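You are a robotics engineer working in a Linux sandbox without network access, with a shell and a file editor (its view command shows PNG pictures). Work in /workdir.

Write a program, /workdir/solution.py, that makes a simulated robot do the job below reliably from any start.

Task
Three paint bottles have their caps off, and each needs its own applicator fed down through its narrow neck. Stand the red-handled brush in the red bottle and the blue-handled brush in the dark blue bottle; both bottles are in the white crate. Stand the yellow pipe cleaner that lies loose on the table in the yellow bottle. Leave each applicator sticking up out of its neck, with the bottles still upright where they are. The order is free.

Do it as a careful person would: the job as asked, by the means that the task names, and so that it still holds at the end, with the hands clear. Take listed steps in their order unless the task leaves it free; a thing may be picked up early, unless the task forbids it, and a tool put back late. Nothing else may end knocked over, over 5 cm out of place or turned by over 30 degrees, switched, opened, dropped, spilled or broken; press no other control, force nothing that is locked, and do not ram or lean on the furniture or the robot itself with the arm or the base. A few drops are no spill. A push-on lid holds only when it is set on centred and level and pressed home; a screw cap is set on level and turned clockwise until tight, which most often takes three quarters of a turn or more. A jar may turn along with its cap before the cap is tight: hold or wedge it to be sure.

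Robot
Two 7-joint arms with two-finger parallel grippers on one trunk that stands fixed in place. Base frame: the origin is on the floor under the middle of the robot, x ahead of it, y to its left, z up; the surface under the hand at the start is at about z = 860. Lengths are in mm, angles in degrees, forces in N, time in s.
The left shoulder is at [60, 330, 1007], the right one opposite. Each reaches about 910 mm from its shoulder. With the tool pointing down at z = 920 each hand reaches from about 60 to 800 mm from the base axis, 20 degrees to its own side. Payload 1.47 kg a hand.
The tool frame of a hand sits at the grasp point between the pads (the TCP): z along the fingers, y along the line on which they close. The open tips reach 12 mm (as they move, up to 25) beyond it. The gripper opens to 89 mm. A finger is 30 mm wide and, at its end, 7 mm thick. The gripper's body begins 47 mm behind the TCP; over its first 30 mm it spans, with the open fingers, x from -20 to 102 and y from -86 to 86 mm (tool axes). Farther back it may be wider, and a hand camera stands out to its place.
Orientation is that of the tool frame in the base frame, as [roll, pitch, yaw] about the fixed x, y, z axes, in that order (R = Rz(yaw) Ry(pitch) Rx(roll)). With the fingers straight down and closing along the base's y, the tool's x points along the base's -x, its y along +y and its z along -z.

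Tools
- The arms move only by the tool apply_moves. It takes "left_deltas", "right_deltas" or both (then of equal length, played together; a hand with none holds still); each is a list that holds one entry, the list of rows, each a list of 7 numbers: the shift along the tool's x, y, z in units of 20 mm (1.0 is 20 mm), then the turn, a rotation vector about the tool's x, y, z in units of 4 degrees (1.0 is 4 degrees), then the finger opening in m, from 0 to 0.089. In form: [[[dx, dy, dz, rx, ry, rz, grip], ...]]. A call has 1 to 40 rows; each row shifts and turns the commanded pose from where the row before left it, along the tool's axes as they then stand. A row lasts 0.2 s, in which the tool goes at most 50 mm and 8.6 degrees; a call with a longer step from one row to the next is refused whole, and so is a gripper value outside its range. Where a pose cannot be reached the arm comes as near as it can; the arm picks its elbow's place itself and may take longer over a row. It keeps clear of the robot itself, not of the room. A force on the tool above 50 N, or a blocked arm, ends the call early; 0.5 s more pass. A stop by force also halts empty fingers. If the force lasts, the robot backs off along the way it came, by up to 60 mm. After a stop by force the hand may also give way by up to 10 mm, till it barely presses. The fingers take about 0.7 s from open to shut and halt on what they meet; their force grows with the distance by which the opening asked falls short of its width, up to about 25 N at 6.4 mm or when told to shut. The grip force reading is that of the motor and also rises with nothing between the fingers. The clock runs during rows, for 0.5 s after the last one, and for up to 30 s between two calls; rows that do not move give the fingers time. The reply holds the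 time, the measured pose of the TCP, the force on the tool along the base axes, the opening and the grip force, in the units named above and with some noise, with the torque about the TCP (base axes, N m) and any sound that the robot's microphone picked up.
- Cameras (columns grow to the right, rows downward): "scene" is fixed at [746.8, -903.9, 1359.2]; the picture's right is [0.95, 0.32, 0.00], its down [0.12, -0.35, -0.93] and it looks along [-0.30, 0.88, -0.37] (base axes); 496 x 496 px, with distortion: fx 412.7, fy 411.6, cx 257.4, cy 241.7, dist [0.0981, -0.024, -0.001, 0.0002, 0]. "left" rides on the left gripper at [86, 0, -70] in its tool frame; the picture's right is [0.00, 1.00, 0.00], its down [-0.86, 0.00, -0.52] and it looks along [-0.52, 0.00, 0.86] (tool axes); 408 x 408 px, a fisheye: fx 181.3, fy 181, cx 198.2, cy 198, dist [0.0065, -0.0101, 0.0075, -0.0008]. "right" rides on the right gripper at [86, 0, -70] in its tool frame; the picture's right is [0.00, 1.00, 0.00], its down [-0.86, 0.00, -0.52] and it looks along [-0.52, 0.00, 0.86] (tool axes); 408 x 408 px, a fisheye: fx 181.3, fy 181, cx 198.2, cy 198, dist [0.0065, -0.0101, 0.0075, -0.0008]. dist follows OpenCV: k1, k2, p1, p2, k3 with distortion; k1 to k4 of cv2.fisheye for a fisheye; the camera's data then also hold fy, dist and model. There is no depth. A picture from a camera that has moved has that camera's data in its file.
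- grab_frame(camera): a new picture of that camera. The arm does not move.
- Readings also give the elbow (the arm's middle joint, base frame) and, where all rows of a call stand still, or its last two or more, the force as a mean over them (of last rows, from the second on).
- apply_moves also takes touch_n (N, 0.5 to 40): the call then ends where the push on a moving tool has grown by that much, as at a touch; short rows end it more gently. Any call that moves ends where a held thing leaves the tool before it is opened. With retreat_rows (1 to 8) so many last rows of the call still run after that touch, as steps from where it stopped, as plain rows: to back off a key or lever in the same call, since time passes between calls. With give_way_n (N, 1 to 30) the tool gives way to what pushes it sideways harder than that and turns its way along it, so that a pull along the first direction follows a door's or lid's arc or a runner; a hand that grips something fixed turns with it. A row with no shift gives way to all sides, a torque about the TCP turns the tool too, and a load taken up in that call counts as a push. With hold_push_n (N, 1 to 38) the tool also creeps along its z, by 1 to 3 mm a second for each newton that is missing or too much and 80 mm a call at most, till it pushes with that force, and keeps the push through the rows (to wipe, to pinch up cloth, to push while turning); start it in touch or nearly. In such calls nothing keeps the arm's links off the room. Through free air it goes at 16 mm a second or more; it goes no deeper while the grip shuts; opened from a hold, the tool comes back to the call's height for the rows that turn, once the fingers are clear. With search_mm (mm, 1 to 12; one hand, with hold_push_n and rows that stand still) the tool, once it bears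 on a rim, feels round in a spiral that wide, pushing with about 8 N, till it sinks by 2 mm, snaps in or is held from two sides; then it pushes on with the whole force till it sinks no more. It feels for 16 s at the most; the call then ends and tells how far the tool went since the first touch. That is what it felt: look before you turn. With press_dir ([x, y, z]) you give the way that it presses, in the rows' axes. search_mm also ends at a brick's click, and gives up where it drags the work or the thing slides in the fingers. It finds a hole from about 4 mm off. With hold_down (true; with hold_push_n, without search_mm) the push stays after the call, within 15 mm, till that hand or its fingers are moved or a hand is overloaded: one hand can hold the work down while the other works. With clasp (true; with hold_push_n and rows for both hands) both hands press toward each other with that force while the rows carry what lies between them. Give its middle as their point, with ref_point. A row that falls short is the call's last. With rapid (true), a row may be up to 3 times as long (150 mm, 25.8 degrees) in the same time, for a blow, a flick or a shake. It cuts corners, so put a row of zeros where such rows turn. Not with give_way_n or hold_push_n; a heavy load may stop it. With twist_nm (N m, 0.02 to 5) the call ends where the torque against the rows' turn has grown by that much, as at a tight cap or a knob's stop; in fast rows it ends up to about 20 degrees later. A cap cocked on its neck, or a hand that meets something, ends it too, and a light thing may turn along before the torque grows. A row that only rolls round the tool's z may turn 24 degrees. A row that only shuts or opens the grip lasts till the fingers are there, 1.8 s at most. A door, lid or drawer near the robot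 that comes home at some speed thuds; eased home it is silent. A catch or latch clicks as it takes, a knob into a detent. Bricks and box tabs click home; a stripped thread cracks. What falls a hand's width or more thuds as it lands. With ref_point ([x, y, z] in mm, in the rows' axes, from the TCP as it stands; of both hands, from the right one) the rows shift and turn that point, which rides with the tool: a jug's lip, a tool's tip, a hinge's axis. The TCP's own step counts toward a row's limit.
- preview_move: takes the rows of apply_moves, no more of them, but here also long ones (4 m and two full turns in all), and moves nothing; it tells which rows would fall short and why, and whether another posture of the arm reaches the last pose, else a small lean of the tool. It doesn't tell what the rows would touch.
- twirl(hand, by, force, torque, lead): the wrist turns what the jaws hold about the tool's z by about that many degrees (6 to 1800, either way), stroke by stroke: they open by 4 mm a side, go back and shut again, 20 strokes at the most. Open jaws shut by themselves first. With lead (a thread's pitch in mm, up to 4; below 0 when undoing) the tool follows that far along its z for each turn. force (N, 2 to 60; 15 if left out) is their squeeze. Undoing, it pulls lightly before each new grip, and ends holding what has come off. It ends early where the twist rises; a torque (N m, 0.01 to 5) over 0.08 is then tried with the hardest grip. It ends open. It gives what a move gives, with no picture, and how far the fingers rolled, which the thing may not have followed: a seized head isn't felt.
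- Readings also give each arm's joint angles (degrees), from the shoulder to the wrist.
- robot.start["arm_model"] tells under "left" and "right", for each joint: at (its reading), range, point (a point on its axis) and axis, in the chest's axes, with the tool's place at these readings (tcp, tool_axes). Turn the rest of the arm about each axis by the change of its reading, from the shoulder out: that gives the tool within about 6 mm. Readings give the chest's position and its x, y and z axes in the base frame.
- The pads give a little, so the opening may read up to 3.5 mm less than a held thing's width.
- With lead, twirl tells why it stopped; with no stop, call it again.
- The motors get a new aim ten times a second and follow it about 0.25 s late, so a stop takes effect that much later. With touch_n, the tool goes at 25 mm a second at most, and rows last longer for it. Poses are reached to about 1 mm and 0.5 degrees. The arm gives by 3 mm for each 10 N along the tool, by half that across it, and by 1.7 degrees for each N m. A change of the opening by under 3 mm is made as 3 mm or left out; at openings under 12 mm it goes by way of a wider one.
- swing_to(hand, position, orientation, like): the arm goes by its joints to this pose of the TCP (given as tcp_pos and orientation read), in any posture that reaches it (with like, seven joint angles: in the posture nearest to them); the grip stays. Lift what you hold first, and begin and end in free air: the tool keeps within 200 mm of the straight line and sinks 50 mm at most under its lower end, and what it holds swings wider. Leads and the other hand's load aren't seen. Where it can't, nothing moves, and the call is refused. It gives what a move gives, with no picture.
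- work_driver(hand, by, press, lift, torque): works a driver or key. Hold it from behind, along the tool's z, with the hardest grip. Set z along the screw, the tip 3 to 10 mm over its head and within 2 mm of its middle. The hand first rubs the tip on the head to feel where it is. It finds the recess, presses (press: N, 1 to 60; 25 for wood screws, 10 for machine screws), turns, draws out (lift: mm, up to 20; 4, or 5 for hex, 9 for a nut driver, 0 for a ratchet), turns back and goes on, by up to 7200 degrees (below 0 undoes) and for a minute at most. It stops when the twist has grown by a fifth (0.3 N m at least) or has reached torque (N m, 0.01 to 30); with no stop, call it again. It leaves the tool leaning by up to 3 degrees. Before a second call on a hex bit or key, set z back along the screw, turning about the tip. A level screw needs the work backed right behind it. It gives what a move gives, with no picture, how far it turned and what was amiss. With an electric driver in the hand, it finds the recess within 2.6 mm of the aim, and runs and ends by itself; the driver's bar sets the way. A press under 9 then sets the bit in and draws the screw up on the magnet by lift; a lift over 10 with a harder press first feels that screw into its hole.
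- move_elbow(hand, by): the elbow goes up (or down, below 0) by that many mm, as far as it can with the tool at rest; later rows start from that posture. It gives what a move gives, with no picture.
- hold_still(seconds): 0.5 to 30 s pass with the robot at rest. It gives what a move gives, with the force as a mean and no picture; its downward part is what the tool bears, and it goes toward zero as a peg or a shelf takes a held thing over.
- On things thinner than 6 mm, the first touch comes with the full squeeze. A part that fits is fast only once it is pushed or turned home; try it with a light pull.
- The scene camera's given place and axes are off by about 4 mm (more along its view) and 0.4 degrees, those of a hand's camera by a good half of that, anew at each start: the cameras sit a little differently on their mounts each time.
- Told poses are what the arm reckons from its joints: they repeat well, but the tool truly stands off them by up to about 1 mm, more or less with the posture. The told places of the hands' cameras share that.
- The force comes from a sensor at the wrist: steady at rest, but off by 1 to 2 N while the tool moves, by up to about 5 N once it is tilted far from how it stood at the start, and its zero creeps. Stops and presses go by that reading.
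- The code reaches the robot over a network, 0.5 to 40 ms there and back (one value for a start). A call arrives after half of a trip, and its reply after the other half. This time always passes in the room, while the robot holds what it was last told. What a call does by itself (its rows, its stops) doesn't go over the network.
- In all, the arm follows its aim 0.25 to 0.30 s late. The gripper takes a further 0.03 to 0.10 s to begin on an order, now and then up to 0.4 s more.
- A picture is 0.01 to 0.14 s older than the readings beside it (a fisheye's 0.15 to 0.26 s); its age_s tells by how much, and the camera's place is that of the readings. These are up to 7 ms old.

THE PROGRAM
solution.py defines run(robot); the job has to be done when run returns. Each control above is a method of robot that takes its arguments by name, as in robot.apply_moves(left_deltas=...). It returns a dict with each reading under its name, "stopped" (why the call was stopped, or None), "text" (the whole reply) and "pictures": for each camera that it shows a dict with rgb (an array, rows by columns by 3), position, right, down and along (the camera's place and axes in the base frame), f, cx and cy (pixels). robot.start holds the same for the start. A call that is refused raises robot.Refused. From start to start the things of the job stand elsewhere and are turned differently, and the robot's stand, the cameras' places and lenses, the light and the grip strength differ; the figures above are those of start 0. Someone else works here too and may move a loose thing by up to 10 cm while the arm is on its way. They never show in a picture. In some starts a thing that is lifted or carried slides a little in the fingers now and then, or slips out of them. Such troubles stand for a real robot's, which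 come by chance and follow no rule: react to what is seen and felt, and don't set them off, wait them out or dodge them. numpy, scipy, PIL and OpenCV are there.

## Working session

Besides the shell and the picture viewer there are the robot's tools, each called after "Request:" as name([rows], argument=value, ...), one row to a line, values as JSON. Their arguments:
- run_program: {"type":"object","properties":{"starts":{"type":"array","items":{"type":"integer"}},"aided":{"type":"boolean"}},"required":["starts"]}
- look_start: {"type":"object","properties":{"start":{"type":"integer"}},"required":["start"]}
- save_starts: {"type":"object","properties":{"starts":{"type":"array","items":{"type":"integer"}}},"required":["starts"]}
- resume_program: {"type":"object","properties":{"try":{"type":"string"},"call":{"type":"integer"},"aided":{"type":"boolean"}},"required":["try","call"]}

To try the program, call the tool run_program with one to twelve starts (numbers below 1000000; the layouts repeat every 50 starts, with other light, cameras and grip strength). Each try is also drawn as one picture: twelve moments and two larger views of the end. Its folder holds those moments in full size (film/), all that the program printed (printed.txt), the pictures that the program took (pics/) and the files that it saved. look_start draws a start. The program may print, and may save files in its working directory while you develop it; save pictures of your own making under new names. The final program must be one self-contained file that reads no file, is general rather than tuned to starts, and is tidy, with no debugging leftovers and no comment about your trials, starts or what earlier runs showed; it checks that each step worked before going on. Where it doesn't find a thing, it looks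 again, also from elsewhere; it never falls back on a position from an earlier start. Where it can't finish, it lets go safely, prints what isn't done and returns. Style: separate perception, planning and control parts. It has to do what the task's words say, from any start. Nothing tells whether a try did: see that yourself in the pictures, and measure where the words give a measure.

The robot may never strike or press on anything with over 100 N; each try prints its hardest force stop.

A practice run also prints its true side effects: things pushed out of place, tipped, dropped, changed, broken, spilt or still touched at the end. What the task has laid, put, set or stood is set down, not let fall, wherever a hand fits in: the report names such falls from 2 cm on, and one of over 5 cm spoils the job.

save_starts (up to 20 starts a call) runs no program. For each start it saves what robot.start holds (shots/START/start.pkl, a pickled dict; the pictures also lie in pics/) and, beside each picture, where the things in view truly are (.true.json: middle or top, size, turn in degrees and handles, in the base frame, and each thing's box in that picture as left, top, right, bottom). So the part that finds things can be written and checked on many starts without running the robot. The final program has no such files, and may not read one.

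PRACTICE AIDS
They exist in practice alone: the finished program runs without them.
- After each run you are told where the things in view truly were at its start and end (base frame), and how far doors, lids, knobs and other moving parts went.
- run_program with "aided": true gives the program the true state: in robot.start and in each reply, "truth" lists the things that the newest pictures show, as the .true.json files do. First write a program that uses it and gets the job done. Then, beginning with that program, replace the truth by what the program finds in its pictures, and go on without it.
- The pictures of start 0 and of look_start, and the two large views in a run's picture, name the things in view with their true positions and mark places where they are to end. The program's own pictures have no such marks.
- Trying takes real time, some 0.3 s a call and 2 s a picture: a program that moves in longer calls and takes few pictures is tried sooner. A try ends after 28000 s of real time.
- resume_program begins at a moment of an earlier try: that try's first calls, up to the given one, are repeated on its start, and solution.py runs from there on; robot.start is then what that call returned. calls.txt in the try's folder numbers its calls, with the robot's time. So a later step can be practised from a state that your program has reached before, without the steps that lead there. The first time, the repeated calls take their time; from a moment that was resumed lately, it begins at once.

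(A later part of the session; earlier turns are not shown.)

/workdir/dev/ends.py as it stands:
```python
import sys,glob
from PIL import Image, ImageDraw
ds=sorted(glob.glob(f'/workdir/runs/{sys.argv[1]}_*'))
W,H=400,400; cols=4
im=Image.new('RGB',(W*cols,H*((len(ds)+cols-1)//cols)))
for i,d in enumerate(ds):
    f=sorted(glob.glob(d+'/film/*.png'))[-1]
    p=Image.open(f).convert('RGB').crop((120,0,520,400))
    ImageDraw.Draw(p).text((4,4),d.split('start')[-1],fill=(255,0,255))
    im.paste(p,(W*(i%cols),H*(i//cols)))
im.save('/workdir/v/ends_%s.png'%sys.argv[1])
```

Request:
run_program(starts=[141,143])

```text
start 141: the program ran to its end; ended at 317 s after 179 calls; force stops 0; side effects: none; picture: runs/037_start141/film.png
truly, at the start (base frame, mm): art brush middle [375.0, 70.0, 865.0], turned -2.0 degrees; paint red top [800.0, 137.0, 871.0], turned 180.0 degrees; art brush middle [239.0, 216.0, 865.0], turned -55.0 degrees; paint blue top [848.0, 174.0, 871.0], turned 180.0 degrees; pipe cleaner middle [226.0, -122.0, 855.0], turned 90.0 degrees; paint yellow top [220.0, 35.0, 864.0], turned -7.0 degrees; paint bowl middle [543.0, -103.0, 918.0], turned 180.0 degrees; paint bowl middle [543.0, -103.0, 910.0], turned 180.0 degrees; paint bottle middle [220.0, 35.0, 933.0], turned -7.0 degrees; paint bowl middle [543.0, -103.0, 903.0], turned 180.0 degrees; paint bowl middle [543.0, -103.0, 895.0], turned 180.0 degrees; left snap tab of the clear bead box middle [488.0, -263.0, 890.0], turned to -0.0 degrees (shut 0.0, open 60.0); paint bowl middle [543.0, -103.0, 888.0], turned 180.0 degrees; scribbled scrap middle [474.0, 259.0, 860.0], turned -152.0 degrees; craft feather middle [667.0, -110.0, 931.0], turned 147.0 degrees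; craft feather middle [675.0, -109.0, 937.0], turned 151.0 degrees
truly, at the end (base frame, mm): art brush middle [801.0, 140.0, 983.0], turned -102.0 degrees; paint red top [800.0, 137.0, 871.0], turned 180.0 degrees; art brush middle [846.0, 175.0, 983.0], turned -8.0 degrees; paint blue top [848.0, 174.0, 871.0], turned 180.0 degrees; pipe cleaner middle [230.0, 34.0, 991.0], turned -92.0 degrees; paint yellow top [220.0, 35.0, 864.0], turned -7.0 degrees; right snap tab of the clear bead box middle [492.0, -403.0, 890.0], turned to -0.0 degrees (shut 0.0, open 60.0); mixing pot middle [500.0, 395.0, 890.0], turned 180.0 degrees; left snap tab of the frosted bead box middle [510.0, -593.0, 890.0], turned to -0.0 degrees (shut 0.0, open 60.0); clear bead box lid middle [545.0, -331.0, 892.0], turned to -0.0 degrees (shut 0.0, open 100.0); left snap tab of the clear bead box middle [488.0, -263.0, 890.0], turned to -0.0 degrees (shut 0.0, open 60.0); wooden plaque middle [510.0, 610.0, 864.0], turned 180.0 degrees; wooden stirrer middle [550.0, 540.0, 861.0], turned 176.0 degrees; wooden bead middle [572.0, -431.0, 869.0], turned 180.0 degrees; clear bead box middle [544.0, -331.0, 875.0], turned -179.0 degrees; wooden bead middle [574.0, -387.0, 869.0], turned 180.0 degrees
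truly, parts that move: left snap tab of the clear bead box turns from 0 (shut) to 60 (open) degrees: -0 at the start, -0 to -0 on the way, -0 at the end; right snap tab of the clear bead box turns from 0 (shut) to 60 (open) degrees: -0 at the start, -0 to -0 on the way, -0 at the end; left snap tab of the frosted bead box turns from 0 (shut) to 60 (open) degrees: -0 at the start, -0 to -0 on the way, -0 at the end; clear bead box lid turns from 0 (shut) to 100 (open) degrees: -0 at the start, -0 to -0 on the way, -0 at the end; frosted bead box lid turns from 0 (shut) to 100 (open) degrees: -0 at the start, -0 to -0 on the way, -0 at the end; craft glue pump slides from 0 (shut) to 13 (open) mm: -0 at the start, -0 to -0 on the way, -0 at the end
Done: all three applicators stand in their bottles.

start 143: the program ran to its end; ended at 353 s after 203 calls; force stops 0; side effects: none; picture: runs/037_start143/film.png
truly, at the start (base frame, mm): art brush middle [257.0, -19.0, 865.0], turned 42.0 degrees; paint red top [800.0, 37.0, 871.0], turned 180.0 degrees; art brush middle [354.0, 84.0, 865.0], turned 0.0 degrees; paint blue top [848.0, 74.0, 871.0], turned 180.0 degrees; pipe cleaner middle [226.0, -222.0, 855.0], turned 90.0 degrees; paint yellow top [383.0, -181.0, 864.0], turned -166.0 degrees; paint bottle middle [383.0, -181.0, 933.0], turned -166.0 degrees; paint bowl middle [543.0, -203.0, 918.0], turned 180.0 degrees; paint bowl middle [543.0, -203.0, 910.0], turned 180.0 degrees; left snap tab of the clear bead box middle [488.0, -363.0, 890.0], turned to -0.0 degrees (shut 0.0, open 60.0); paint bowl middle [543.0, -203.0, 903.0], turned 180.0 degrees; paint bowl middle [543.0, -203.0, 895.0], turned 180.0 degrees; paint bowl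 middle [543.0, -203.0, 888.0], turned 180.0 degrees; scribbled scrap middle [474.0, 159.0, 860.0], turned -152.0 degrees; wooden bead middle [545.0, -312.0, 869.0], turned 180.0 degrees; clear bead box lid middle [545.0, -431.0, 892.0], turned to -0.0 degrees (shut 0.0, open 100.0)
truly, at the end (base frame, mm): art brush middle [798.0, 37.0, 983.0], turned -12.0 degrees; paint red top [800.0, 37.0, 871.0], turned 180.0 degrees; art brush middle [847.0, 74.0, 983.0], turned -14.0 degrees; paint blue top [848.0, 74.0, 871.0], turned 180.0 degrees; pipe cleaner middle [393.0, -179.0, 991.0], turned -65.0 degrees; paint yellow top [383.0, -181.0, 864.0], turned -166.0 degrees; right snap tab of the clear bead box middle [492.0, -503.0, 890.0], turned to -0.0 degrees (shut 0.0, open 60.0); left snap tab of the clear bead box middle [488.0, -363.0, 890.0], turned to -0.0 degrees (shut 0.0, open 60.0); clear bead box lid middle [545.0, -431.0, 892.0], turned to -0.0 degrees (shut 0.0, open 100.0); wooden plaque middle [510.0, 510.0, 864.0], turned 180.0 degrees; rubber stamp middle [490.0, 630.0, 899.0], turned -102.0 degrees; wooden bead middle [548.0, -497.0, 869.0], turned 180.0 degrees; glue stick cap middle [490.0, 730.0, 943.0], turned -90.0 degrees; clear bead box middle [544.0, -431.0, 875.0], turned -179.0 degrees; mixing pot middle [500.0, 295.0, 890.0], turned 180.0 degrees; paint bottle middle [383.0, -181.0, 933.0], turned -166.0 degrees
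truly, parts that move: left snap tab of the clear bead box turns from 0 (shut) to 60 (open) degrees: -0 at the start, -0 to -0 on the way, -0 at the end; clear bead box lid turns from 0 (shut) to 100 (open) degrees: -0 at the start, -0 to -0 on the way, -0 at the end; right snap tab of the clear bead box turns from 0 (shut) to 60 (open) degrees: -0 at the start, -0 to -0 on the way, -0 at the end; craft glue pump slides from 0 (shut) to 13 (open) mm: -0 at the start, -0 to -0 on the way, -0 at the end
Done: all three applicators stand in their bottles.
```

Request:
run_program(starts=[148,149,150,151,152,153,154,155,156,157,158,159])

```text
start 148: the program ran to its end; ended at 355 s after 201 calls; force stops 0; side effects: none; picture: runs/038_start148/film.png
truly, at the start (base frame, mm): art brush middle [371.0, 37.0, 865.0], turned 21.0 degrees; paint red top [850.0, 37.0, 871.0], turned 180.0 degrees; art brush middle [350.0, 100.0, 865.0], turned 180.0 degrees; paint blue top [898.0, 74.0, 871.0], turned 180.0 degrees; pipe cleaner middle [276.0, -222.0, 855.0], turned 90.0 degrees; paint yellow top [393.0, -99.0, 864.0], turned 44.0 degrees; paint bottle middle [393.0, -99.0, 933.0], turned 44.0 degrees; scribbled scrap middle [524.0, 159.0, 860.0], turned -152.0 degrees; mixing pot middle [550.0, 295.0, 890.0], turned 180.0 degrees; paint bowl middle [593.0, -203.0, 918.0], turned 180.0 degrees; paint bowl middle [593.0, -203.0, 910.0], turned 180.0 degrees; paint bowl middle [593.0, -203.0, 903.0], turned 180.0 degrees; paint bowl middle [593.0, -203.0, 895.0], turned 180.0 degrees; paint bowl middle [593.0, -203.0, 888.0], turned 180.0 degrees; left snap tab of the clear bead box middle [538.0, -363.0, 890.0], turned to -0.0 degrees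 (shut 0.0, open 60.0); paint pot middle [655.0, 262.0, 890.0], turned 180.0 degrees
truly, at the end (base frame, mm): art brush middle [849.0, 36.0, 983.0], turned -9.0 degrees; paint red top [850.0, 37.0, 871.0], turned 180.0 degrees; art brush middle [896.0, 73.0, 983.0], turned -6.0 degrees; paint blue top [898.0, 74.0, 871.0], turned 180.0 degrees; pipe cleaner middle [390.0, -90.0, 990.0], turned 25.0 degrees; paint yellow top [393.0, -99.0, 864.0], turned 44.0 degrees; right snap tab of the clear bead box middle [542.0, -503.0, 890.0], turned to -0.0 degrees (shut 0.0, open 60.0); left snap tab of the clear bead box middle [538.0, -363.0, 890.0], turned to -0.0 degrees (shut 0.0, open 60.0); clear bead box lid middle [595.0, -431.0, 892.0], turned to -0.0 degrees (shut 0.0, open 100.0); rubber stamp middle [540.0, 630.0, 899.0], turned -102.0 degrees; wooden plaque middle [560.0, 510.0, 864.0], turned 180.0 degrees; wooden bead middle [575.0, -415.0, 869.0], turned 180.0 degrees; glue stick cap middle [540.0, 730.0, 943.0], turned -90.0 degrees; mixing pot middle [550.0, 295.0, 890.0], turned 180.0 degrees; wooden bead middle [598.0, -497.0, 869.0], turned 180.0 degrees; clear bead box middle [594.0, -431.0, 875.0], turned -179.0 degrees
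truly, parts that move: left snap tab of the clear bead box turns from 0 (shut) to 60 (open) degrees: -0 at the start, -0 to -0 on the way, -0 at the end; right snap tab of the clear bead box turns from 0 (shut) to 60 (open) degrees: -0 at the start, -0 to -0 on the way, -0 at the end; craft glue pump slides from 0 (shut) to 13 (open) mm: -0 at the start, -0 to -0 on the way, -0 at the end; clear bead box lid turns from 0 (shut) to 100 (open) degrees: -0 at the start, -0 to -0 on the way, -0 at the end
Done: all three applicators stand in their bottles.

start 149: the program ran to its end; ended at 352 s after 195 calls; force stops 0; side effects: none; picture: runs/038_start149/film.png
truly, at the start (base frame, mm): art brush middle [420.0, 12.0, 865.0], turned 13.0 degrees; paint red top [800.0, 37.0, 871.0], turned 180.0 degrees; art brush middle [268.0, 109.0, 865.0], turned 3.0 degrees; paint blue top [848.0, 74.0, 871.0], turned 180.0 degrees; pipe cleaner middle [226.0, -222.0, 855.0], turned 90.0 degrees; paint yellow top [417.0, -252.0, 864.0], turned 85.0 degrees; paint bottle middle [417.0, -252.0, 933.0], turned 85.0 degrees; scribbled scrap middle [474.0, 159.0, 860.0], turned -152.0 degrees; mixing pot middle [500.0, 295.0, 890.0], turned 180.0 degrees; paint bowl middle [543.0, -203.0, 918.0], turned 180.0 degrees; paint bowl middle [543.0, -203.0, 910.0], turned 180.0 degrees; paint bowl middle [543.0, -203.0, 903.0], turned 180.0 degrees; foil dish middle [624.0, 87.0, 872.0], turned 180.0 degrees; paint bowl middle [543.0, -203.0, 895.0], turned 180.0 degrees; paint bowl middle [543.0, -203.0, 888.0], turned 180.0 degrees; paint pot middle [605.0, 262.0, 890.0], turned 180.0 degrees
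truly, at the end (base frame, mm): art brush middle [798.0, 36.0, 983.0], turned -18.0 degrees; paint red top [800.0, 37.0, 871.0], turned 180.0 degrees; art brush middle [846.0, 74.0, 983.0], turned -8.0 degrees; paint blue top [848.0, 74.0, 871.0], turned 180.0 degrees; pipe cleaner middle [427.0, -251.0, 991.0], turned -65.0 degrees; paint yellow top [417.0, -252.0, 864.0], turned 85.0 degrees; right snap tab of the clear bead box middle [492.0, -503.0, 890.0], turned to -0.0 degrees (shut 0.0, open 60.0); paint bottle middle [417.0, -252.0, 933.0], turned 85.0 degrees; left snap tab of the clear bead box middle [488.0, -363.0, 890.0], turned to -0.0 degrees (shut 0.0, open 60.0); clear bead box lid middle [545.0, -431.0, 892.0], turned to -0.0 degrees (shut 0.0, open 100.0); wooden plaque middle [510.0, 510.0, 864.0], turned 180.0 degrees; rubber stamp middle [490.0, 630.0, 899.0], turned -102.0 degrees; clear bead box middle [544.0, -431.0, 875.0], turned -179.0 degrees; glue stick cap middle [490.0, 730.0, 943.0], turned -90.0 degrees; mixing pot middle [500.0, 295.0, 890.0], turned 180.0 degrees; wooden bead middle [555.0, -409.0, 869.0], turned 180.0 degrees
truly, parts that move: left snap tab of the clear bead box turns from 0 (shut) to 60 (open) degrees: -0 at the start, -0 to -0 on the way, -0 at the end; right snap tab of the clear bead box turns from 0 (shut) to 60 (open) degrees: -0 at the start, -0 to -0 on the way, -0 at the end; clear bead box lid turns from 0 (shut) to 100 (open) degrees: -0 at the start, -0 to -0 on the way, -0 at the end; craft glue pump slides from 0 (shut) to 13 (open) mm: -0 at the start, -0 to -0 on the way, -0 at the end
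Done: all three applicators stand in their bottles.

start 150: the program ran to its end; ended at 331 s after 183 calls; force stops 0; side effects: none; picture: runs/038_start150/film.png
truly, at the start (base frame, mm): art brush middle [194.0, 8.0, 865.0], turned -77.0 degrees; paint red top [800.0, -13.0, 871.0], turned 180.0 degrees; art brush middle [372.0, -96.0, 865.0], turned -5.0 degrees; paint blue top [848.0, 24.0, 871.0], turned 180.0 degrees; pipe cleaner middle [226.0, -272.0, 855.0], turned 90.0 degrees; paint yellow top [251.0, -184.0, 864.0], turned 172.0 degrees; paint bottle middle [251.0, -184.0, 933.0], turned 172.0 degrees; paint bowl middle [543.0, -253.0, 918.0], turned 180.0 degrees; paint bowl middle [543.0, -253.0, 910.0], turned 180.0 degrees; paint bowl middle [543.0, -253.0, 903.0], turned 180.0 degrees; paint bowl middle [543.0, -253.0, 895.0], turned 180.0 degrees; left snap tab of the clear bead box middle [488.0, -413.0, 890.0], turned to -0.0 degrees (shut 0.0, open 60.0); paint bowl middle [543.0, -253.0, 888.0], turned 180.0 degrees; scribbled scrap middle [474.0, 109.0, 860.0], turned -152.0 degrees; mixing pot middle [500.0, 245.0, 890.0], turned 180.0 degrees; craft feather middle [667.0, -260.0, 931.0], turned 147.0 degrees
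truly, at the end (base frame, mm): art brush middle [798.0, -13.0, 983.0], turned -15.0 degrees; paint red top [799.0, -13.0, 871.0], turned 180.0 degrees; art brush middle [847.0, 25.0, 983.0], turned -15.0 degrees; paint blue top [848.0, 24.0, 871.0], turned 180.0 degrees; pipe cleaner middle [249.0, -174.0, 990.0], turned 28.0 degrees; paint yellow top [251.0, -184.0, 864.0], turned 172.0 degrees; left snap tab of the clear bead box middle [488.0, -413.0, 890.0], turned to -0.0 degrees (shut 0.0, open 60.0); right snap tab of the clear bead box middle [492.0, -553.0, 890.0], turned to -0.0 degrees (shut 0.0, open 60.0); glue stick cap middle [490.0, 680.0, 943.0], turned -90.0 degrees; rubber stamp middle [490.0, 580.0, 899.0], turned -102.0 degrees; clear bead box lid middle [545.0, -481.0, 892.0], turned to -0.0 degrees (shut 0.0, open 100.0); wooden plaque middle [510.0, 460.0, 864.0], turned 180.0 degrees; wooden bead middle [539.0, -516.0, 869.0], turned 180.0 degrees; clear bead box middle [544.0, -481.0, 875.0], turned -179.0 degrees; glue stick middle [490.0, 680.0, 904.0], turned -90.0 degrees; wooden bead middle [555.0, -459.0, 869.0], turned 180.0 degrees
truly, parts that move: left snap tab of the clear bead box turns from 0 (shut) to 60 (open) degrees: -0 at the start, -0 to -0 on the way, -0 at the end; right snap tab of the clear bead box turns from 0 (shut) to 60 (open) degrees: -0 at the start, -0 to -0 on the way, -0 at the end; clear bead box lid turns from 0 (shut) to 100 (open) degrees: -0 at the start, -0 to -0 on the way, -0 at the end; craft glue pump slides from 0 (shut) to 13 (open) mm: -0 at the start, -0 to -0 on the way, -0 at the end
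Done: all three applicators stand in their bottles.

start 151: the program ran to its end; ended at 311 s after 175 calls; force stops 0; side effects: none; picture: runs/038_start151/film.png
truly, at the start (base frame, mm): art brush middle [284.0, -117.0, 865.0], turned -79.0 degrees; paint red top [800.0, -13.0, 871.0], turned 180.0 degrees; art brush middle [372.0, 10.0, 865.0], turned 74.0 degrees; paint blue top [848.0, 24.0, 871.0], turned 180.0 degrees; pipe cleaner middle [226.0, -272.0, 855.0], turned 90.0 degrees; paint yellow top [425.0, -259.0, 864.0], turned -66.0 degrees; paint bottle middle [425.0, -259.0, 933.0], turned -66.0 degrees; paint bowl middle [543.0, -253.0, 918.0], turned 180.0 degrees; paint bowl middle [543.0, -253.0, 910.0], turned 180.0 degrees; paint bowl middle [543.0, -253.0, 903.0], turned 180.0 degrees; scribbled scrap middle [474.0, 109.0, 860.0], turned -152.0 degrees; paint bowl middle [543.0, -253.0, 895.0], turned 180.0 degrees; paint bowl middle [543.0, -253.0, 888.0], turned 180.0 degrees; left snap tab of the clear bead box middle [488.0, -413.0, 890.0], turned to -0.0 degrees (shut 0.0, open 60.0); foil dish middle [624.0, 37.0, 872.0], turned 180.0 degrees; mixing pot middle [500.0, 245.0, 890.0], turned 180.0 degrees
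truly, at the end (base frame, mm): art brush middle [798.0, -14.0, 983.0], turned -1.0 degrees; paint red top [799.0, -13.0, 871.0], turned 180.0 degrees; art brush middle [846.0, 24.0, 983.0], turned -23.0 degrees; paint blue top [848.0, 24.0, 871.0], turned 180.0 degrees; pipe cleaner middle [433.0, -252.0, 995.0], turned -44.0 degrees; paint yellow top [425.0, -259.0, 864.0], turned -66.0 degrees; left snap tab of the clear bead box middle [488.0, -413.0, 890.0], turned to -0.0 degrees (shut 0.0, open 60.0); right snap tab of the clear bead box middle [492.0, -553.0, 890.0], turned to -0.0 degrees (shut 0.0, open 60.0); paint bottle middle [425.0, -259.0, 933.0], turned -66.0 degrees; glue stick cap middle [490.0, 680.0, 943.0], turned -90.0 degrees; rubber stamp middle [490.0, 580.0, 899.0], turned -102.0 degrees; clear bead box lid middle [545.0, -481.0, 892.0], turned to -0.0 degrees (shut 0.0, open 100.0); wooden plaque middle [510.0, 460.0, 864.0], turned 180.0 degrees; wooden bead middle [525.0, -465.0, 869.0], turned 180.0 degrees; wooden bead middle [539.0, -516.0, 869.0], turned 180.0 degrees; clear bead box middle [544.0, -481.0, 875.0], turned -179.0 degrees
truly, parts that move: left snap tab of the clear bead box turns from 0 (shut) to 60 (open) degrees: -0 at the start, -0 to -0 on the way, -0 at the end; right snap tab of the clear bead box turns from 0 (shut) to 60 (open) degrees: -0 at the start, -0 to -0 on the way, -0 at the end; craft glue pump slides from 0 (shut) to 13 (open) mm: -0 at the start, -0 to -0 on the way, -0 at the end; clear bead box lid turns from 0 (shut) to 100 (open) degrees: -0 at the start, -0 to -0 on the way, -0 at the end
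Done: all three applicators stand in their bottles.

start 152: the program ran to its end; ended at 324 s after 179 calls; force stops 0; side effects: none; picture: runs/038_start152/film.png
truly, at the start (base frame, mm): art brush middle [369.0, 37.0, 865.0], turned 18.0 degrees; paint red top [800.0, 87.0, 871.0], turned 180.0 degrees; art brush middle [276.0, 136.0, 865.0], turned 173.0 degrees; paint blue top [848.0, 124.0, 871.0], turned 180.0 degrees; pipe cleaner middle [226.0, -172.0, 855.0], turned 90.0 degrees; paint yellow top [363.0, -183.0, 864.0], turned 62.0 degrees; paint bottle middle [363.0, -183.0, 933.0], turned 62.0 degrees; paint bowl middle [543.0, -153.0, 918.0], turned 180.0 degrees; paint bowl middle [543.0, -153.0, 910.0], turned 180.0 degrees; paint bowl middle [543.0, -153.0, 903.0], turned 180.0 degrees; paint bowl middle [543.0, -153.0, 895.0], turned 180.0 degrees; paint bowl middle [543.0, -153.0, 888.0], turned 180.0 degrees; left snap tab of the clear bead box middle [488.0, -313.0, 890.0], turned to -0.0 degrees (shut 0.0, open 60.0); scribbled scrap middle [474.0, 209.0, 860.0], turned -152.0 degrees; craft feather middle [667.0, -160.0, 931.0], turned 147.0 degrees; craft feather middle [675.0, -159.0, 937.0], turned 151.0 degrees
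truly, at the end (base frame, mm): art brush middle [798.0, 85.0, 983.0], turned 4.0 degrees; paint red top [800.0, 87.0, 871.0], turned 180.0 degrees; art brush middle [847.0, 124.0, 983.0], turned -3.0 degrees; paint blue top [848.0, 124.0, 871.0], turned 180.0 degrees; pipe cleaner middle [361.0, -173.0, 990.0], turned 27.0 degrees; paint yellow top [363.0, -183.0, 864.0], turned 62.0 degrees; right snap tab of the clear bead box middle [492.0, -453.0, 890.0], turned to -0.0 degrees (shut 0.0, open 60.0); mixing pot middle [500.0, 345.0, 890.0], turned 180.0 degrees; left snap tab of the clear bead box middle [488.0, -313.0, 890.0], turned to -0.0 degrees (shut 0.0, open 60.0); clear bead box lid middle [545.0, -381.0, 892.0], turned to -0.0 degrees (shut 0.0, open 100.0); wooden plaque middle [510.0, 560.0, 864.0], turned 180.0 degrees; left snap tab of the frosted bead box middle [510.0, -643.0, 890.0], turned to -0.0 degrees (shut 0.0, open 60.0); paint bottle middle [363.0, -183.0, 933.0], turned 62.0 degrees; wooden stirrer middle [550.0, 490.0, 861.0], turned 176.0 degrees; clear bead box middle [544.0, -381.0, 875.0], turned -179.0 degrees; rubber stamp middle [490.0, 680.0, 899.0], turned -102.0 degrees
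truly, parts that move: left snap tab of the clear bead box turns from 0 (shut) to 60 (open) degrees: -0 at the start, -0 to -0 on the way, -0 at the end; right snap tab of the clear bead box turns from 0 (shut) to 60 (open) degrees: -0 at the start, -0 to -0 on the way, -0 at the end; clear bead box lid turns from 0 (shut) to 100 (open) degrees: -0 at the start, -0 to -0 on the way, -0 at the end; left snap tab of the frosted bead box turns from 0 (shut) to 60 (open) degrees: -0 at the start, -0 to -0 on the way, -0 at the end; craft glue pump slides from 0 (shut) to 13 (open) mm: -0 at the start, -0 to -0 on the way, -0 at the end
Done: all three applicators stand in their bottles.

start 153: the program ran to its end; ended at 354 s after 208 calls; force stops 0; side effects: none; picture: runs/038_start153/film.png
truly, at the start (base frame, mm): art brush middle [186.0, -10.0, 865.0], turned 92.0 degrees; paint red top [800.0, 37.0, 871.0], turned 180.0 degrees; art brush middle [313.0, 118.0, 865.0], turned -136.0 degrees; pipe cleaner middle [226.0, -222.0, 855.0], turned 90.0 degrees; paint yellow top [291.0, -91.0, 864.0], turned 162.0 degrees; paint bottle middle [291.0, -91.0, 933.0], turned 162.0 degrees; scribbled scrap middle [474.0, 159.0, 860.0], turned -152.0 degrees; paint bowl middle [543.0, -203.0, 918.0], turned 180.0 degrees; mixing pot middle [500.0, 295.0, 890.0], turned 180.0 degrees; paint bowl middle [543.0, -203.0, 910.0], turned 180.0 degrees; paint bowl middle [543.0, -203.0, 903.0], turned 180.0 degrees; paint bowl middle [543.0, -203.0, 895.0], turned 180.0 degrees; paint bowl middle [543.0, -203.0, 888.0], turned 180.0 degrees; left snap tab of the clear bead box middle [488.0, -363.0, 890.0], turned to -0.0 degrees (shut 0.0,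 open 60.0); wooden bead middle [523.0, -325.0, 869.0], turned 180.0 degrees; paint pot middle [605.0, 262.0, 890.0], turned 180.0 degrees
truly, at the end (base frame, mm): art brush middle [799.0, 36.0, 983.0], turned -2.0 degrees; paint red top [800.0, 37.0, 871.0], turned 180.0 degrees; art brush middle [847.0, 73.0, 983.0], turned 5.0 degrees; pipe cleaner middle [300.0, -85.0, 993.0], turned -45.0 degrees; paint yellow top [291.0, -91.0, 864.0], turned 162.0 degrees; right snap tab of the clear bead box middle [492.0, -503.0, 890.0], turned to -0.0 degrees (shut 0.0, open 60.0); left snap tab of the clear bead box middle [488.0, -363.0, 890.0], turned to -0.0 degrees (shut 0.0, open 60.0); wooden bead middle [508.0, -443.0, 869.0], turned 180.0 degrees; clear bead box lid middle [545.0, -431.0, 892.0], turned to -0.0 degrees (shut 0.0, open 100.0); wooden bead middle [512.0, -487.0, 869.0], turned 180.0 degrees; wooden bead middle [510.0, -532.0, 869.0], turned 180.0 degrees; wooden bead middle [510.0, -399.0, 869.0], turned 180.0 degrees; wooden plaque middle [510.0, 510.0, 864.0], turned 180.0 degrees; rubber stamp middle [490.0, 630.0, 899.0], turned -102.0 degrees; wooden bead middle [525.0, -415.0, 869.0], turned 180.0 degrees; wooden bead middle [539.0, -466.0, 869.0], turned 180.0 degrees
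truly, parts that move: left snap tab of the clear bead box turns from 0 (shut) to 60 (open) degrees: -0 at the start, -0 to -0 on the way, -0 at the end; right snap tab of the clear bead box turns from 0 (shut) to 60 (open) degrees: -0 at the start, -0 to -0 on the way, -0 at the end; clear bead box lid turns from 0 (shut) to 100 (open) degrees: -0 at the start, -0 to -0 on the way, -0 at the end; craft glue pump slides from 0 (shut) to 13 (open) mm: -0 at the start, -0 to -0 on the way, -0 at the end
Done: all three applicators stand in their bottles.

start 154: the program ran to its end; ended at 312 s after 178 calls; force stops 0; side effects: none; picture: runs/038_start154/film.png
truly, at the start (base frame, mm): art brush middle [260.0, 33.0, 865.0], turned 139.0 degrees; paint red top [800.0, 87.0, 871.0], turned 180.0 degrees; art brush middle [289.0, 174.0, 865.0], turned -4.0 degrees; paint blue top [848.0, 124.0, 871.0], turned -180.0 degrees; pipe cleaner middle [226.0, -172.0, 855.0], turned 90.0 degrees; paint yellow top [463.0, 13.0, 864.0], turned 98.0 degrees; paint bottle middle [463.0, 13.0, 933.0], turned 98.0 degrees; paint bowl middle [543.0, -153.0, 918.0], turned -180.0 degrees; paint bowl middle [543.0, -153.0, 910.0], turned -180.0 degrees; paint bowl middle [543.0, -153.0, 903.0], turned -180.0 degrees; paint bowl middle [543.0, -153.0, 895.0], turned -180.0 degrees; paint bowl middle [543.0, -153.0, 888.0], turned -180.0 degrees; scribbled scrap middle [474.0, 209.0, 860.0], turned -152.0 degrees; left snap tab of the clear bead box middle [488.0, -312.0, 890.0], turned to -0.0 degrees (shut 0.0, open 60.0); mixing pot middle [500.0, 345.0, 890.0], turned 180.0 degrees; craft feather middle [668.0, -159.0, 931.0], turned 147.0 degrees
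truly, at the end (base frame, mm): art brush middle [801.0, 83.0, 983.0], turned 91.0 degrees; paint red top [799.0, 87.0, 871.0], turned 180.0 degrees; art brush middle [847.0, 126.0, 983.0], turned -4.0 degrees; paint blue top [848.0, 124.0, 871.0], turned -180.0 degrees; pipe cleaner middle [471.0, 19.0, 991.0], turned -35.0 degrees; paint yellow top [463.0, 13.0, 864.0], turned 98.0 degrees; right snap tab of the clear bead box middle [492.0, -452.0, 890.0], turned to -0.0 degrees (shut 0.0, open 60.0); mixing pot middle [500.0, 345.0, 890.0], turned 180.0 degrees; left snap tab of the clear bead box middle [488.0, -312.0, 890.0], turned to -0.0 degrees (shut 0.0, open 60.0); clear bead box lid middle [545.0, -381.0, 892.0], turned to -0.0 degrees (shut 0.0, open 100.0); wooden plaque middle [510.0, 560.0, 864.0], turned -180.0 degrees; wooden bead middle [548.0, -447.0, 869.0], turned 180.0 degrees; left snap tab of the frosted bead box middle [511.0, -643.0, 890.0], turned to -0.0 degrees (shut 0.0, open 60.0); wooden stirrer middle [550.0, 490.0, 861.0], turned 176.0 degrees; clear bead box middle [545.0, -381.0, 875.0], turned -178.0 degrees; rubber stamp middle [490.0, 680.0, 899.0], turned -102.0 degrees
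truly, parts that move: left snap tab of the clear bead box turns from 0 (shut) to 60 (open) degrees: -0 at the start, -0 to -0 on the way, -0 at the end; right snap tab of the clear bead box turns from 0 (shut) to 60 (open) degrees: -0 at the start, -0 to -0 on the way, -0 at the end; clear bead box lid turns from 0 (shut) to 100 (open) degrees: -0 at the start, -0 to -0 on the way, -0 at the end; craft glue pump slides from 0 (shut) to 13 (open) mm: -0 at the start, -0 to -0 on the way, -0 at the end; left snap tab of the frosted bead box turns from 0 (shut) to 60 (open) degrees: -0 at the start, -0 to -0 on the way, -0 at the end
Done: all three applicators stand in their bottles.

start 155: the program ran to its end; ended at 307 s after 176 calls; force stops 0; side effects: none; picture: runs/038_start155/film.png
truly, at the start (base frame, mm): art brush middle [422.0, -166.0, 865.0], turned -150.0 degrees; paint red top [850.0, -13.0, 871.0], turned 180.0 degrees; art brush middle [377.0, 83.0, 865.0], turned -57.0 degrees; paint blue top [898.0, 24.0, 871.0], turned 180.0 degrees; pipe cleaner middle [276.0, -272.0, 855.0], turned 90.0 degrees; paint yellow top [539.0, 0.0, 864.0], turned -142.0 degrees; paint bottle middle [539.0, 0.0, 933.0], turned -142.0 degrees; scribbled scrap middle [524.0, 109.0, 860.0], turned -152.0 degrees; paint bowl middle [593.0, -253.0, 918.0], turned 180.0 degrees; paint bowl middle [593.0, -253.0, 910.0], turned 180.0 degrees; paint bowl middle [593.0, -253.0, 903.0], turned 180.0 degrees; mixing pot middle [550.0, 245.0, 890.0], turned 180.0 degrees; paint bowl middle [593.0, -253.0, 895.0], turned 180.0 degrees; paint bowl middle [593.0, -253.0, 888.0], turned 180.0 degrees; left snap tab of the clear bead box middle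 [538.0, -413.0, 890.0], turned to -0.0 degrees (shut 0.0, open 60.0); paint pot middle [655.0, 212.0, 890.0], turned 180.0 degrees
truly, at the end (base frame, mm): art brush middle [849.0, -13.0, 983.0], turned -10.0 degrees; paint red top [850.0, -13.0, 871.0], turned 180.0 degrees; art brush middle [897.0, 25.0, 983.0], turned -9.0 degrees; paint blue top [898.0, 24.0, 871.0], turned 180.0 degrees; pipe cleaner middle [533.0, 7.0, 990.0], turned 47.0 degrees; paint yellow top [539.0, 0.0, 864.0], turned -142.0 degrees; left snap tab of the clear bead box middle [538.0, -413.0, 890.0], turned to -0.0 degrees (shut 0.0, open 60.0); right snap tab of the clear bead box middle [542.0, -553.0, 890.0], turned to -0.0 degrees (shut 0.0, open 60.0); glue stick cap middle [540.0, 680.0, 943.0], turned -90.0 degrees; rubber stamp middle [540.0, 580.0, 899.0], turned -102.0 degrees; clear bead box lid middle [595.0, -481.0, 892.0], turned to -0.0 degrees (shut 0.0, open 100.0); wooden plaque middle [560.0, 460.0, 864.0], turned 180.0 degrees; wooden bead middle [575.0, -465.0, 869.0], turned 180.0 degrees; glue stick middle [540.0, 680.0, 904.0], turned -90.0 degrees; wooden bead middle [589.0, -516.0, 869.0], turned 180.0 degrees; clear bead box middle [594.0, -481.0, 875.0], turned -179.0 degrees
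truly, parts that move: left snap tab of the clear bead box turns from 0 (shut) to 60 (open) degrees: -0 at the start, -0 to -0 on the way, -0 at the end; right snap tab of the clear bead box turns from 0 (shut) to 60 (open) degrees: -0 at the start, -0 to -0 on the way, -0 at the end; craft glue pump slides from 0 (shut) to 13 (open) mm: -0 at the start, -0 to -0 on the way, -0 at the end; clear bead box lid turns from 0 (shut) to 100 (open) degrees: -0 at the start, -0 to -0 on the way, -0 at the end
Done: all three applicators stand in their bottles.

start 156: the program ran to its end; ended at 313 s after 175 calls; force stops 0; side effects: none; picture: runs/038_start156/film.png
truly, at the start (base frame, mm): art brush middle [411.0, -49.0, 865.0], turned 108.0 degrees; paint red top [800.0, 37.0, 871.0], turned 180.0 degrees; art brush middle [330.0, 97.0, 865.0], turned 78.0 degrees; paint blue top [848.0, 74.0, 871.0], turned 180.0 degrees; pipe cleaner middle [226.0, -222.0, 855.0], turned 90.0 degrees; paint yellow top [242.0, -73.0, 864.0], turned -151.0 degrees; scribbled scrap middle [474.0, 159.0, 860.0], turned -152.0 degrees; paint bottle middle [242.0, -73.0, 933.0], turned -151.0 degrees; mixing pot middle [500.0, 295.0, 890.0], turned 180.0 degrees; paint bowl middle [543.0, -203.0, 918.0], turned 180.0 degrees; paint bowl middle [543.0, -203.0, 910.0], turned 180.0 degrees; paint bowl middle [543.0, -203.0, 903.0], turned 180.0 degrees; paint pot middle [605.0, 262.0, 890.0], turned 180.0 degrees; paint bowl middle [543.0, -203.0, 895.0], turned 180.0 degrees; paint bowl middle [543.0, -203.0, 888.0], turned 180.0 degrees; foil dish middle [624.0, 87.0, 872.0], turned 180.0 degrees
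truly, at the end (base frame, mm): art brush middle [798.0, 35.0, 983.0], turned -2.0 degrees; paint red top [800.0, 37.0, 871.0], turned 180.0 degrees; art brush middle [847.0, 73.0, 983.0], turned 2.0 degrees; paint blue top [848.0, 74.0, 871.0], turned 180.0 degrees; pipe cleaner middle [250.0, -67.0, 992.0], turned -41.0 degrees; paint yellow top [242.0, -73.0, 864.0], turned -151.0 degrees; right snap tab of the clear bead box middle [492.0, -503.0, 890.0], turned to -0.0 degrees (shut 0.0, open 60.0); left snap tab of the clear bead box middle [488.0, -363.0, 890.0], turned to -0.0 degrees (shut 0.0, open 60.0); clear bead box lid middle [545.0, -431.0, 892.0], turned to -0.0 degrees (shut 0.0, open 100.0); wooden plaque middle [510.0, 510.0, 864.0], turned 180.0 degrees; rubber stamp middle [490.0, 630.0, 899.0], turned -102.0 degrees; wooden bead middle [525.0, -415.0, 869.0], turned 180.0 degrees; wooden bead middle [548.0, -497.0, 869.0], turned 180.0 degrees; glue stick cap middle [490.0, 730.0, 943.0], turned -90.0 degrees; clear bead box middle [544.0, -431.0, 875.0], turned -179.0 degrees; mixing pot middle [500.0, 295.0, 890.0], turned 180.0 degrees
truly, parts that move: left snap tab of the clear bead box turns from 0 (shut) to 60 (open) degrees: -0 at the start, -0 to -0 on the way, -0 at the end; right snap tab of the clear bead box turns from 0 (shut) to 60 (open) degrees: -0 at the start, -0 to -0 on the way, -0 at the end; craft glue pump slides from 0 (shut) to 13 (open) mm: -0 at the start, -0 to -0 on the way, -0 at the end; clear bead box lid turns from 0 (shut) to 100 (open) degrees: -0 at the start, -0 to -0 on the way, -0 at the end; left snap tab of the frosted bead box turns from 0 (shut) to 60 (open) degrees: -0 at the start, -0 to -0 on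 the way, -0 at the end
Done: all three applicators stand in their bottles.

start 157: the program ran to its end; ended at 358 s after 201 calls; force stops 0; side effects: none; picture: runs/038_start157/film.png
truly, at the start (base frame, mm): art brush middle [328.0, -17.0, 865.0], turned -177.0 degrees; paint red top [800.0, 37.0, 871.0], turned 180.0 degrees; art brush middle [380.0, 37.0, 865.0], turned 6.0 degrees; paint blue top [848.0, 74.0, 871.0], turned 180.0 degrees; pipe cleaner middle [226.0, -222.0, 855.0], turned 90.0 degrees; paint yellow top [226.0, -129.0, 864.0], turned -118.0 degrees; scribbled scrap middle [474.0, 159.0, 860.0], turned -152.0 degrees; paint bottle middle [226.0, -129.0, 933.0], turned -118.0 degrees; mixing pot middle [500.0, 295.0, 890.0], turned 180.0 degrees; paint bowl middle [543.0, -203.0, 918.0], turned 180.0 degrees; paint bowl middle [543.0, -203.0, 910.0], turned 180.0 degrees; paint bowl middle [543.0, -203.0, 903.0], turned 180.0 degrees; foil dish middle [624.0, 87.0, 872.0], turned 180.0 degrees; paint bowl middle [543.0, -203.0, 895.0], turned 180.0 degrees; paint bowl middle [543.0, -203.0, 888.0], turned 180.0 degrees; paint pot middle [605.0, 262.0, 890.0], turned 180.0 degrees
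truly, at the end (base frame, mm): art brush middle [799.0, 32.0, 983.0], turned 65.0 degrees; paint red top [800.0, 37.0, 871.0], turned 180.0 degrees; art brush middle [847.0, 74.0, 983.0], turned -4.0 degrees; paint blue top [848.0, 74.0, 871.0], turned 180.0 degrees; pipe cleaner middle [236.0, -125.0, 992.0], turned -49.0 degrees; paint yellow top [226.0, -129.0, 864.0], turned -118.0 degrees; right snap tab of the clear bead box middle [492.0, -503.0, 890.0], turned to -0.0 degrees (shut 0.0, open 60.0); left snap tab of the clear bead box middle [488.0, -363.0, 890.0], turned to -0.0 degrees (shut 0.0, open 60.0); clear bead box lid middle [545.0, -431.0, 892.0], turned to -0.0 degrees (shut 0.0, open 100.0); wooden plaque middle [510.0, 510.0, 864.0], turned 180.0 degrees; rubber stamp middle [490.0, 630.0, 899.0], turned -102.0 degrees; wooden bead middle [548.0, -497.0, 869.0], turned 180.0 degrees; clear bead box middle [544.0, -431.0, 875.0], turned -179.0 degrees; glue stick cap middle [490.0, 730.0, 943.0], turned -90.0 degrees; mixing pot middle [500.0, 295.0, 890.0], turned 180.0 degrees; wooden bead middle [555.0, -409.0, 869.0], turned 180.0 degrees
truly, parts that move: left snap tab of the clear bead box turns from 0 (shut) to 60 (open) degrees: -0 at the start, -0 to -0 on the way, -0 at the end; right snap tab of the clear bead box turns from 0 (shut) to 60 (open) degrees: -0 at the start, -0 to -0 on the way, -0 at the end; craft glue pump slides from 0 (shut) to 13 (open) mm: -0 at the start, -0 to -0 on the way, -0 at the end; clear bead box lid turns from 0 (shut) to 100 (open) degrees: -0 at the start, -0 to -0 on the way, -0 at the end; left snap tab of the frosted bead box turns from 0 (shut) to 60 (open) degrees: -0 at the start, -0 to -0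 on the way, -0 at the end
Done: all three applicators stand in their bottles.

start 158: the program ran to its end; ended at 319 s after 176 calls; force stops 0; side effects: none; picture: runs/038_start158/film.png
truly, at the start (base frame, mm): art brush middle [387.0, 29.0, 865.0], turned 18.0 degrees; paint red top [800.0, 37.0, 871.0], turned 180.0 degrees; art brush middle [275.0, 129.0, 865.0], turned 1.0 degrees; paint blue top [848.0, 74.0, 871.0], turned 180.0 degrees; pipe cleaner middle [226.0, -222.0, 855.0], turned 90.0 degrees; paint yellow top [423.0, -155.0, 864.0], turned 10.0 degrees; paint bottle middle [423.0, -155.0, 933.0], turned 10.0 degrees; paint bowl middle [543.0, -203.0, 918.0], turned 180.0 degrees; paint bowl middle [543.0, -203.0, 910.0], turned 180.0 degrees; paint bowl middle [543.0, -203.0, 903.0], turned 180.0 degrees; paint bowl middle [543.0, -203.0, 895.0], turned 180.0 degrees; paint bowl middle [543.0, -203.0, 888.0], turned 180.0 degrees; left snap tab of the clear bead box middle [488.0, -363.0, 890.0], turned to -0.0 degrees (shut 0.0, open 60.0); craft feather middle [667.0, -210.0, 931.0], turned 147.0 degrees; craft feather middle [675.0, -209.0, 937.0], turned 151.0 degrees; wooden bead middle [536.0, -378.0, 869.0], turned 180.0 degrees
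truly, at the end (base frame, mm): art brush middle [796.0, 34.0, 983.0], turned 50.0 degrees; paint red top [800.0, 37.0, 871.0], turned 180.0 degrees; art brush middle [847.0, 75.0, 983.0], turned -6.0 degrees; paint blue top [848.0, 74.0, 871.0], turned 180.0 degrees; pipe cleaner middle [433.0, -153.0, 991.0], turned -64.0 degrees; paint yellow top [423.0, -155.0, 864.0], turned 10.0 degrees; right snap tab of the clear bead box middle [492.0, -503.0, 890.0], turned to -0.0 degrees (shut 0.0, open 60.0); left snap tab of the clear bead box middle [488.0, -363.0, 890.0], turned to -0.0 degrees (shut 0.0, open 60.0); clear bead box lid middle [545.0, -431.0, 892.0], turned to -0.0 degrees (shut 0.0, open 100.0); wooden plaque middle [510.0, 510.0, 864.0], turned 180.0 degrees; rubber stamp middle [490.0, 630.0, 899.0], turned -102.0 degrees; wooden bead middle [548.0, -497.0, 869.0], turned 180.0 degrees; mixing pot middle [500.0, 295.0, 890.0], turned 180.0 degrees; glue stick cap middle [490.0, 730.0, 943.0], turned -90.0 degrees; clear bead box middle [544.0, -431.0, 875.0], turned -179.0 degrees; wooden bead middle [555.0, -409.0, 869.0], turned 180.0 degrees
truly, parts that move: left snap tab of the clear bead box turns from 0 (shut) to 60 (open) degrees: -0 at the start, -0 to -0 on the way, -0 at the end; right snap tab of the clear bead box turns from 0 (shut) to 60 (open) degrees: -0 at the start, -0 to -0 on the way, -0 at the end; clear bead box lid turns from 0 (shut) to 100 (open) degrees: -0 at the start, -0 to -0 on the way, -0 at the end; craft glue pump slides from 0 (shut) to 13 (open) mm: -0 at the start, -0 to -0 on the way, -0 at the end
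Done: all three applicators stand in their bottles.

start 159: the program ran to its end; ended at 399 s after 235 calls; force stops 0; side effects: none; picture: runs/038_start159/film.png
truly, at the start (base frame, mm): art brush middle [284.0, 33.0, 865.0], turned 9.0 degrees; paint red top [800.0, 37.0, 871.0], turned 180.0 degrees; art brush middle [358.0, -29.0, 865.0], turned -3.0 degrees; paint blue top [848.0, 74.0, 871.0], turned 180.0 degrees; pipe cleaner middle [226.0, -222.0, 855.0], turned 90.0 degrees; paint yellow top [417.0, -168.0, 864.0], turned -90.0 degrees; paint bottle middle [417.0, -168.0, 933.0], turned -90.0 degrees; scribbled scrap middle [474.0, 159.0, 860.0], turned -152.0 degrees; mixing pot middle [500.0, 295.0, 890.0], turned 180.0 degrees; paint bowl middle [543.0, -203.0, 918.0], turned 180.0 degrees; paint bowl middle [543.0, -203.0, 910.0], turned 180.0 degrees; paint bowl middle [543.0, -203.0, 903.0], turned 180.0 degrees; paint bowl middle [543.0, -203.0, 895.0], turned 180.0 degrees; left snap tab of the clear bead box middle [488.0, -363.0, 890.0], turned to -0.0 degrees (shut 0.0, open 60.0); paint bowl middle [543.0, -203.0, 888.0], turned 180.0 degrees; foil dish middle [624.0, 87.0, 872.0], turned 180.0 degrees
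truly, at the end (base frame, mm): art brush middle [799.0, 37.0, 983.0], turned -11.0 degrees; paint red top [800.0, 37.0, 871.0], turned 180.0 degrees; art brush middle [848.0, 74.0, 983.0], turned -8.0 degrees; paint blue top [848.0, 74.0, 871.0], turned 180.0 degrees; pipe cleaner middle [423.0, -160.0, 991.0], turned -16.0 degrees; paint yellow top [417.0, -168.0, 864.0], turned -90.0 degrees; right snap tab of the clear bead box middle [492.0, -503.0, 890.0], turned to -0.0 degrees (shut 0.0, open 60.0); left snap tab of the clear bead box middle [488.0, -363.0, 890.0], turned to -0.0 degrees (shut 0.0, open 60.0); clear bead box lid middle [545.0, -431.0, 892.0], turned to -0.0 degrees (shut 0.0, open 100.0); wooden plaque middle [510.0, 510.0, 864.0], turned 180.0 degrees; rubber stamp middle [490.0, 630.0, 899.0], turned -102.0 degrees; wooden bead middle [548.0, -497.0, 869.0], turned 180.0 degrees; clear bead box middle [544.0, -431.0, 875.0], turned -179.0 degrees; glue stick cap middle [490.0, 730.0, 943.0], turned -90.0 degrees; mixing pot middle [500.0, 295.0, 890.0], turned 180.0 degrees; wooden bead middle [555.0, -409.0, 869.0], turned 180.0 degrees
truly, parts that move: left snap tab of the clear bead box turns from 0 (shut) to 60 (open) degrees: -0 at the start, -0 to -0 on the way, -0 at the end; right snap tab of the clear bead box turns from 0 (shut) to 60 (open) degrees: -0 at the start, -0 to -0 on the way, -0 at the end; craft glue pump slides from 0 (shut) to 13 (open) mm: -0 at the start, -0 to -0 on the way, -0 at the end; clear bead box lid turns from 0 (shut) to 100 (open) degrees: -0 at the start, -0 to -0 on the way, -0 at the end
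Setback: the red brush slipped out of the right hand.
Done: all three applicators stand in their bottles.
```

```bash
cd /workdir; python3 dev/ends.py 038; md5sum solution.py runs/038_start159/solution.py
```

```text
bb90688271334de1375ff1c00ed72e51  solution.py
bb90688271334de1375ff1c00ed72e51  runs/038_start159/solution.py
```

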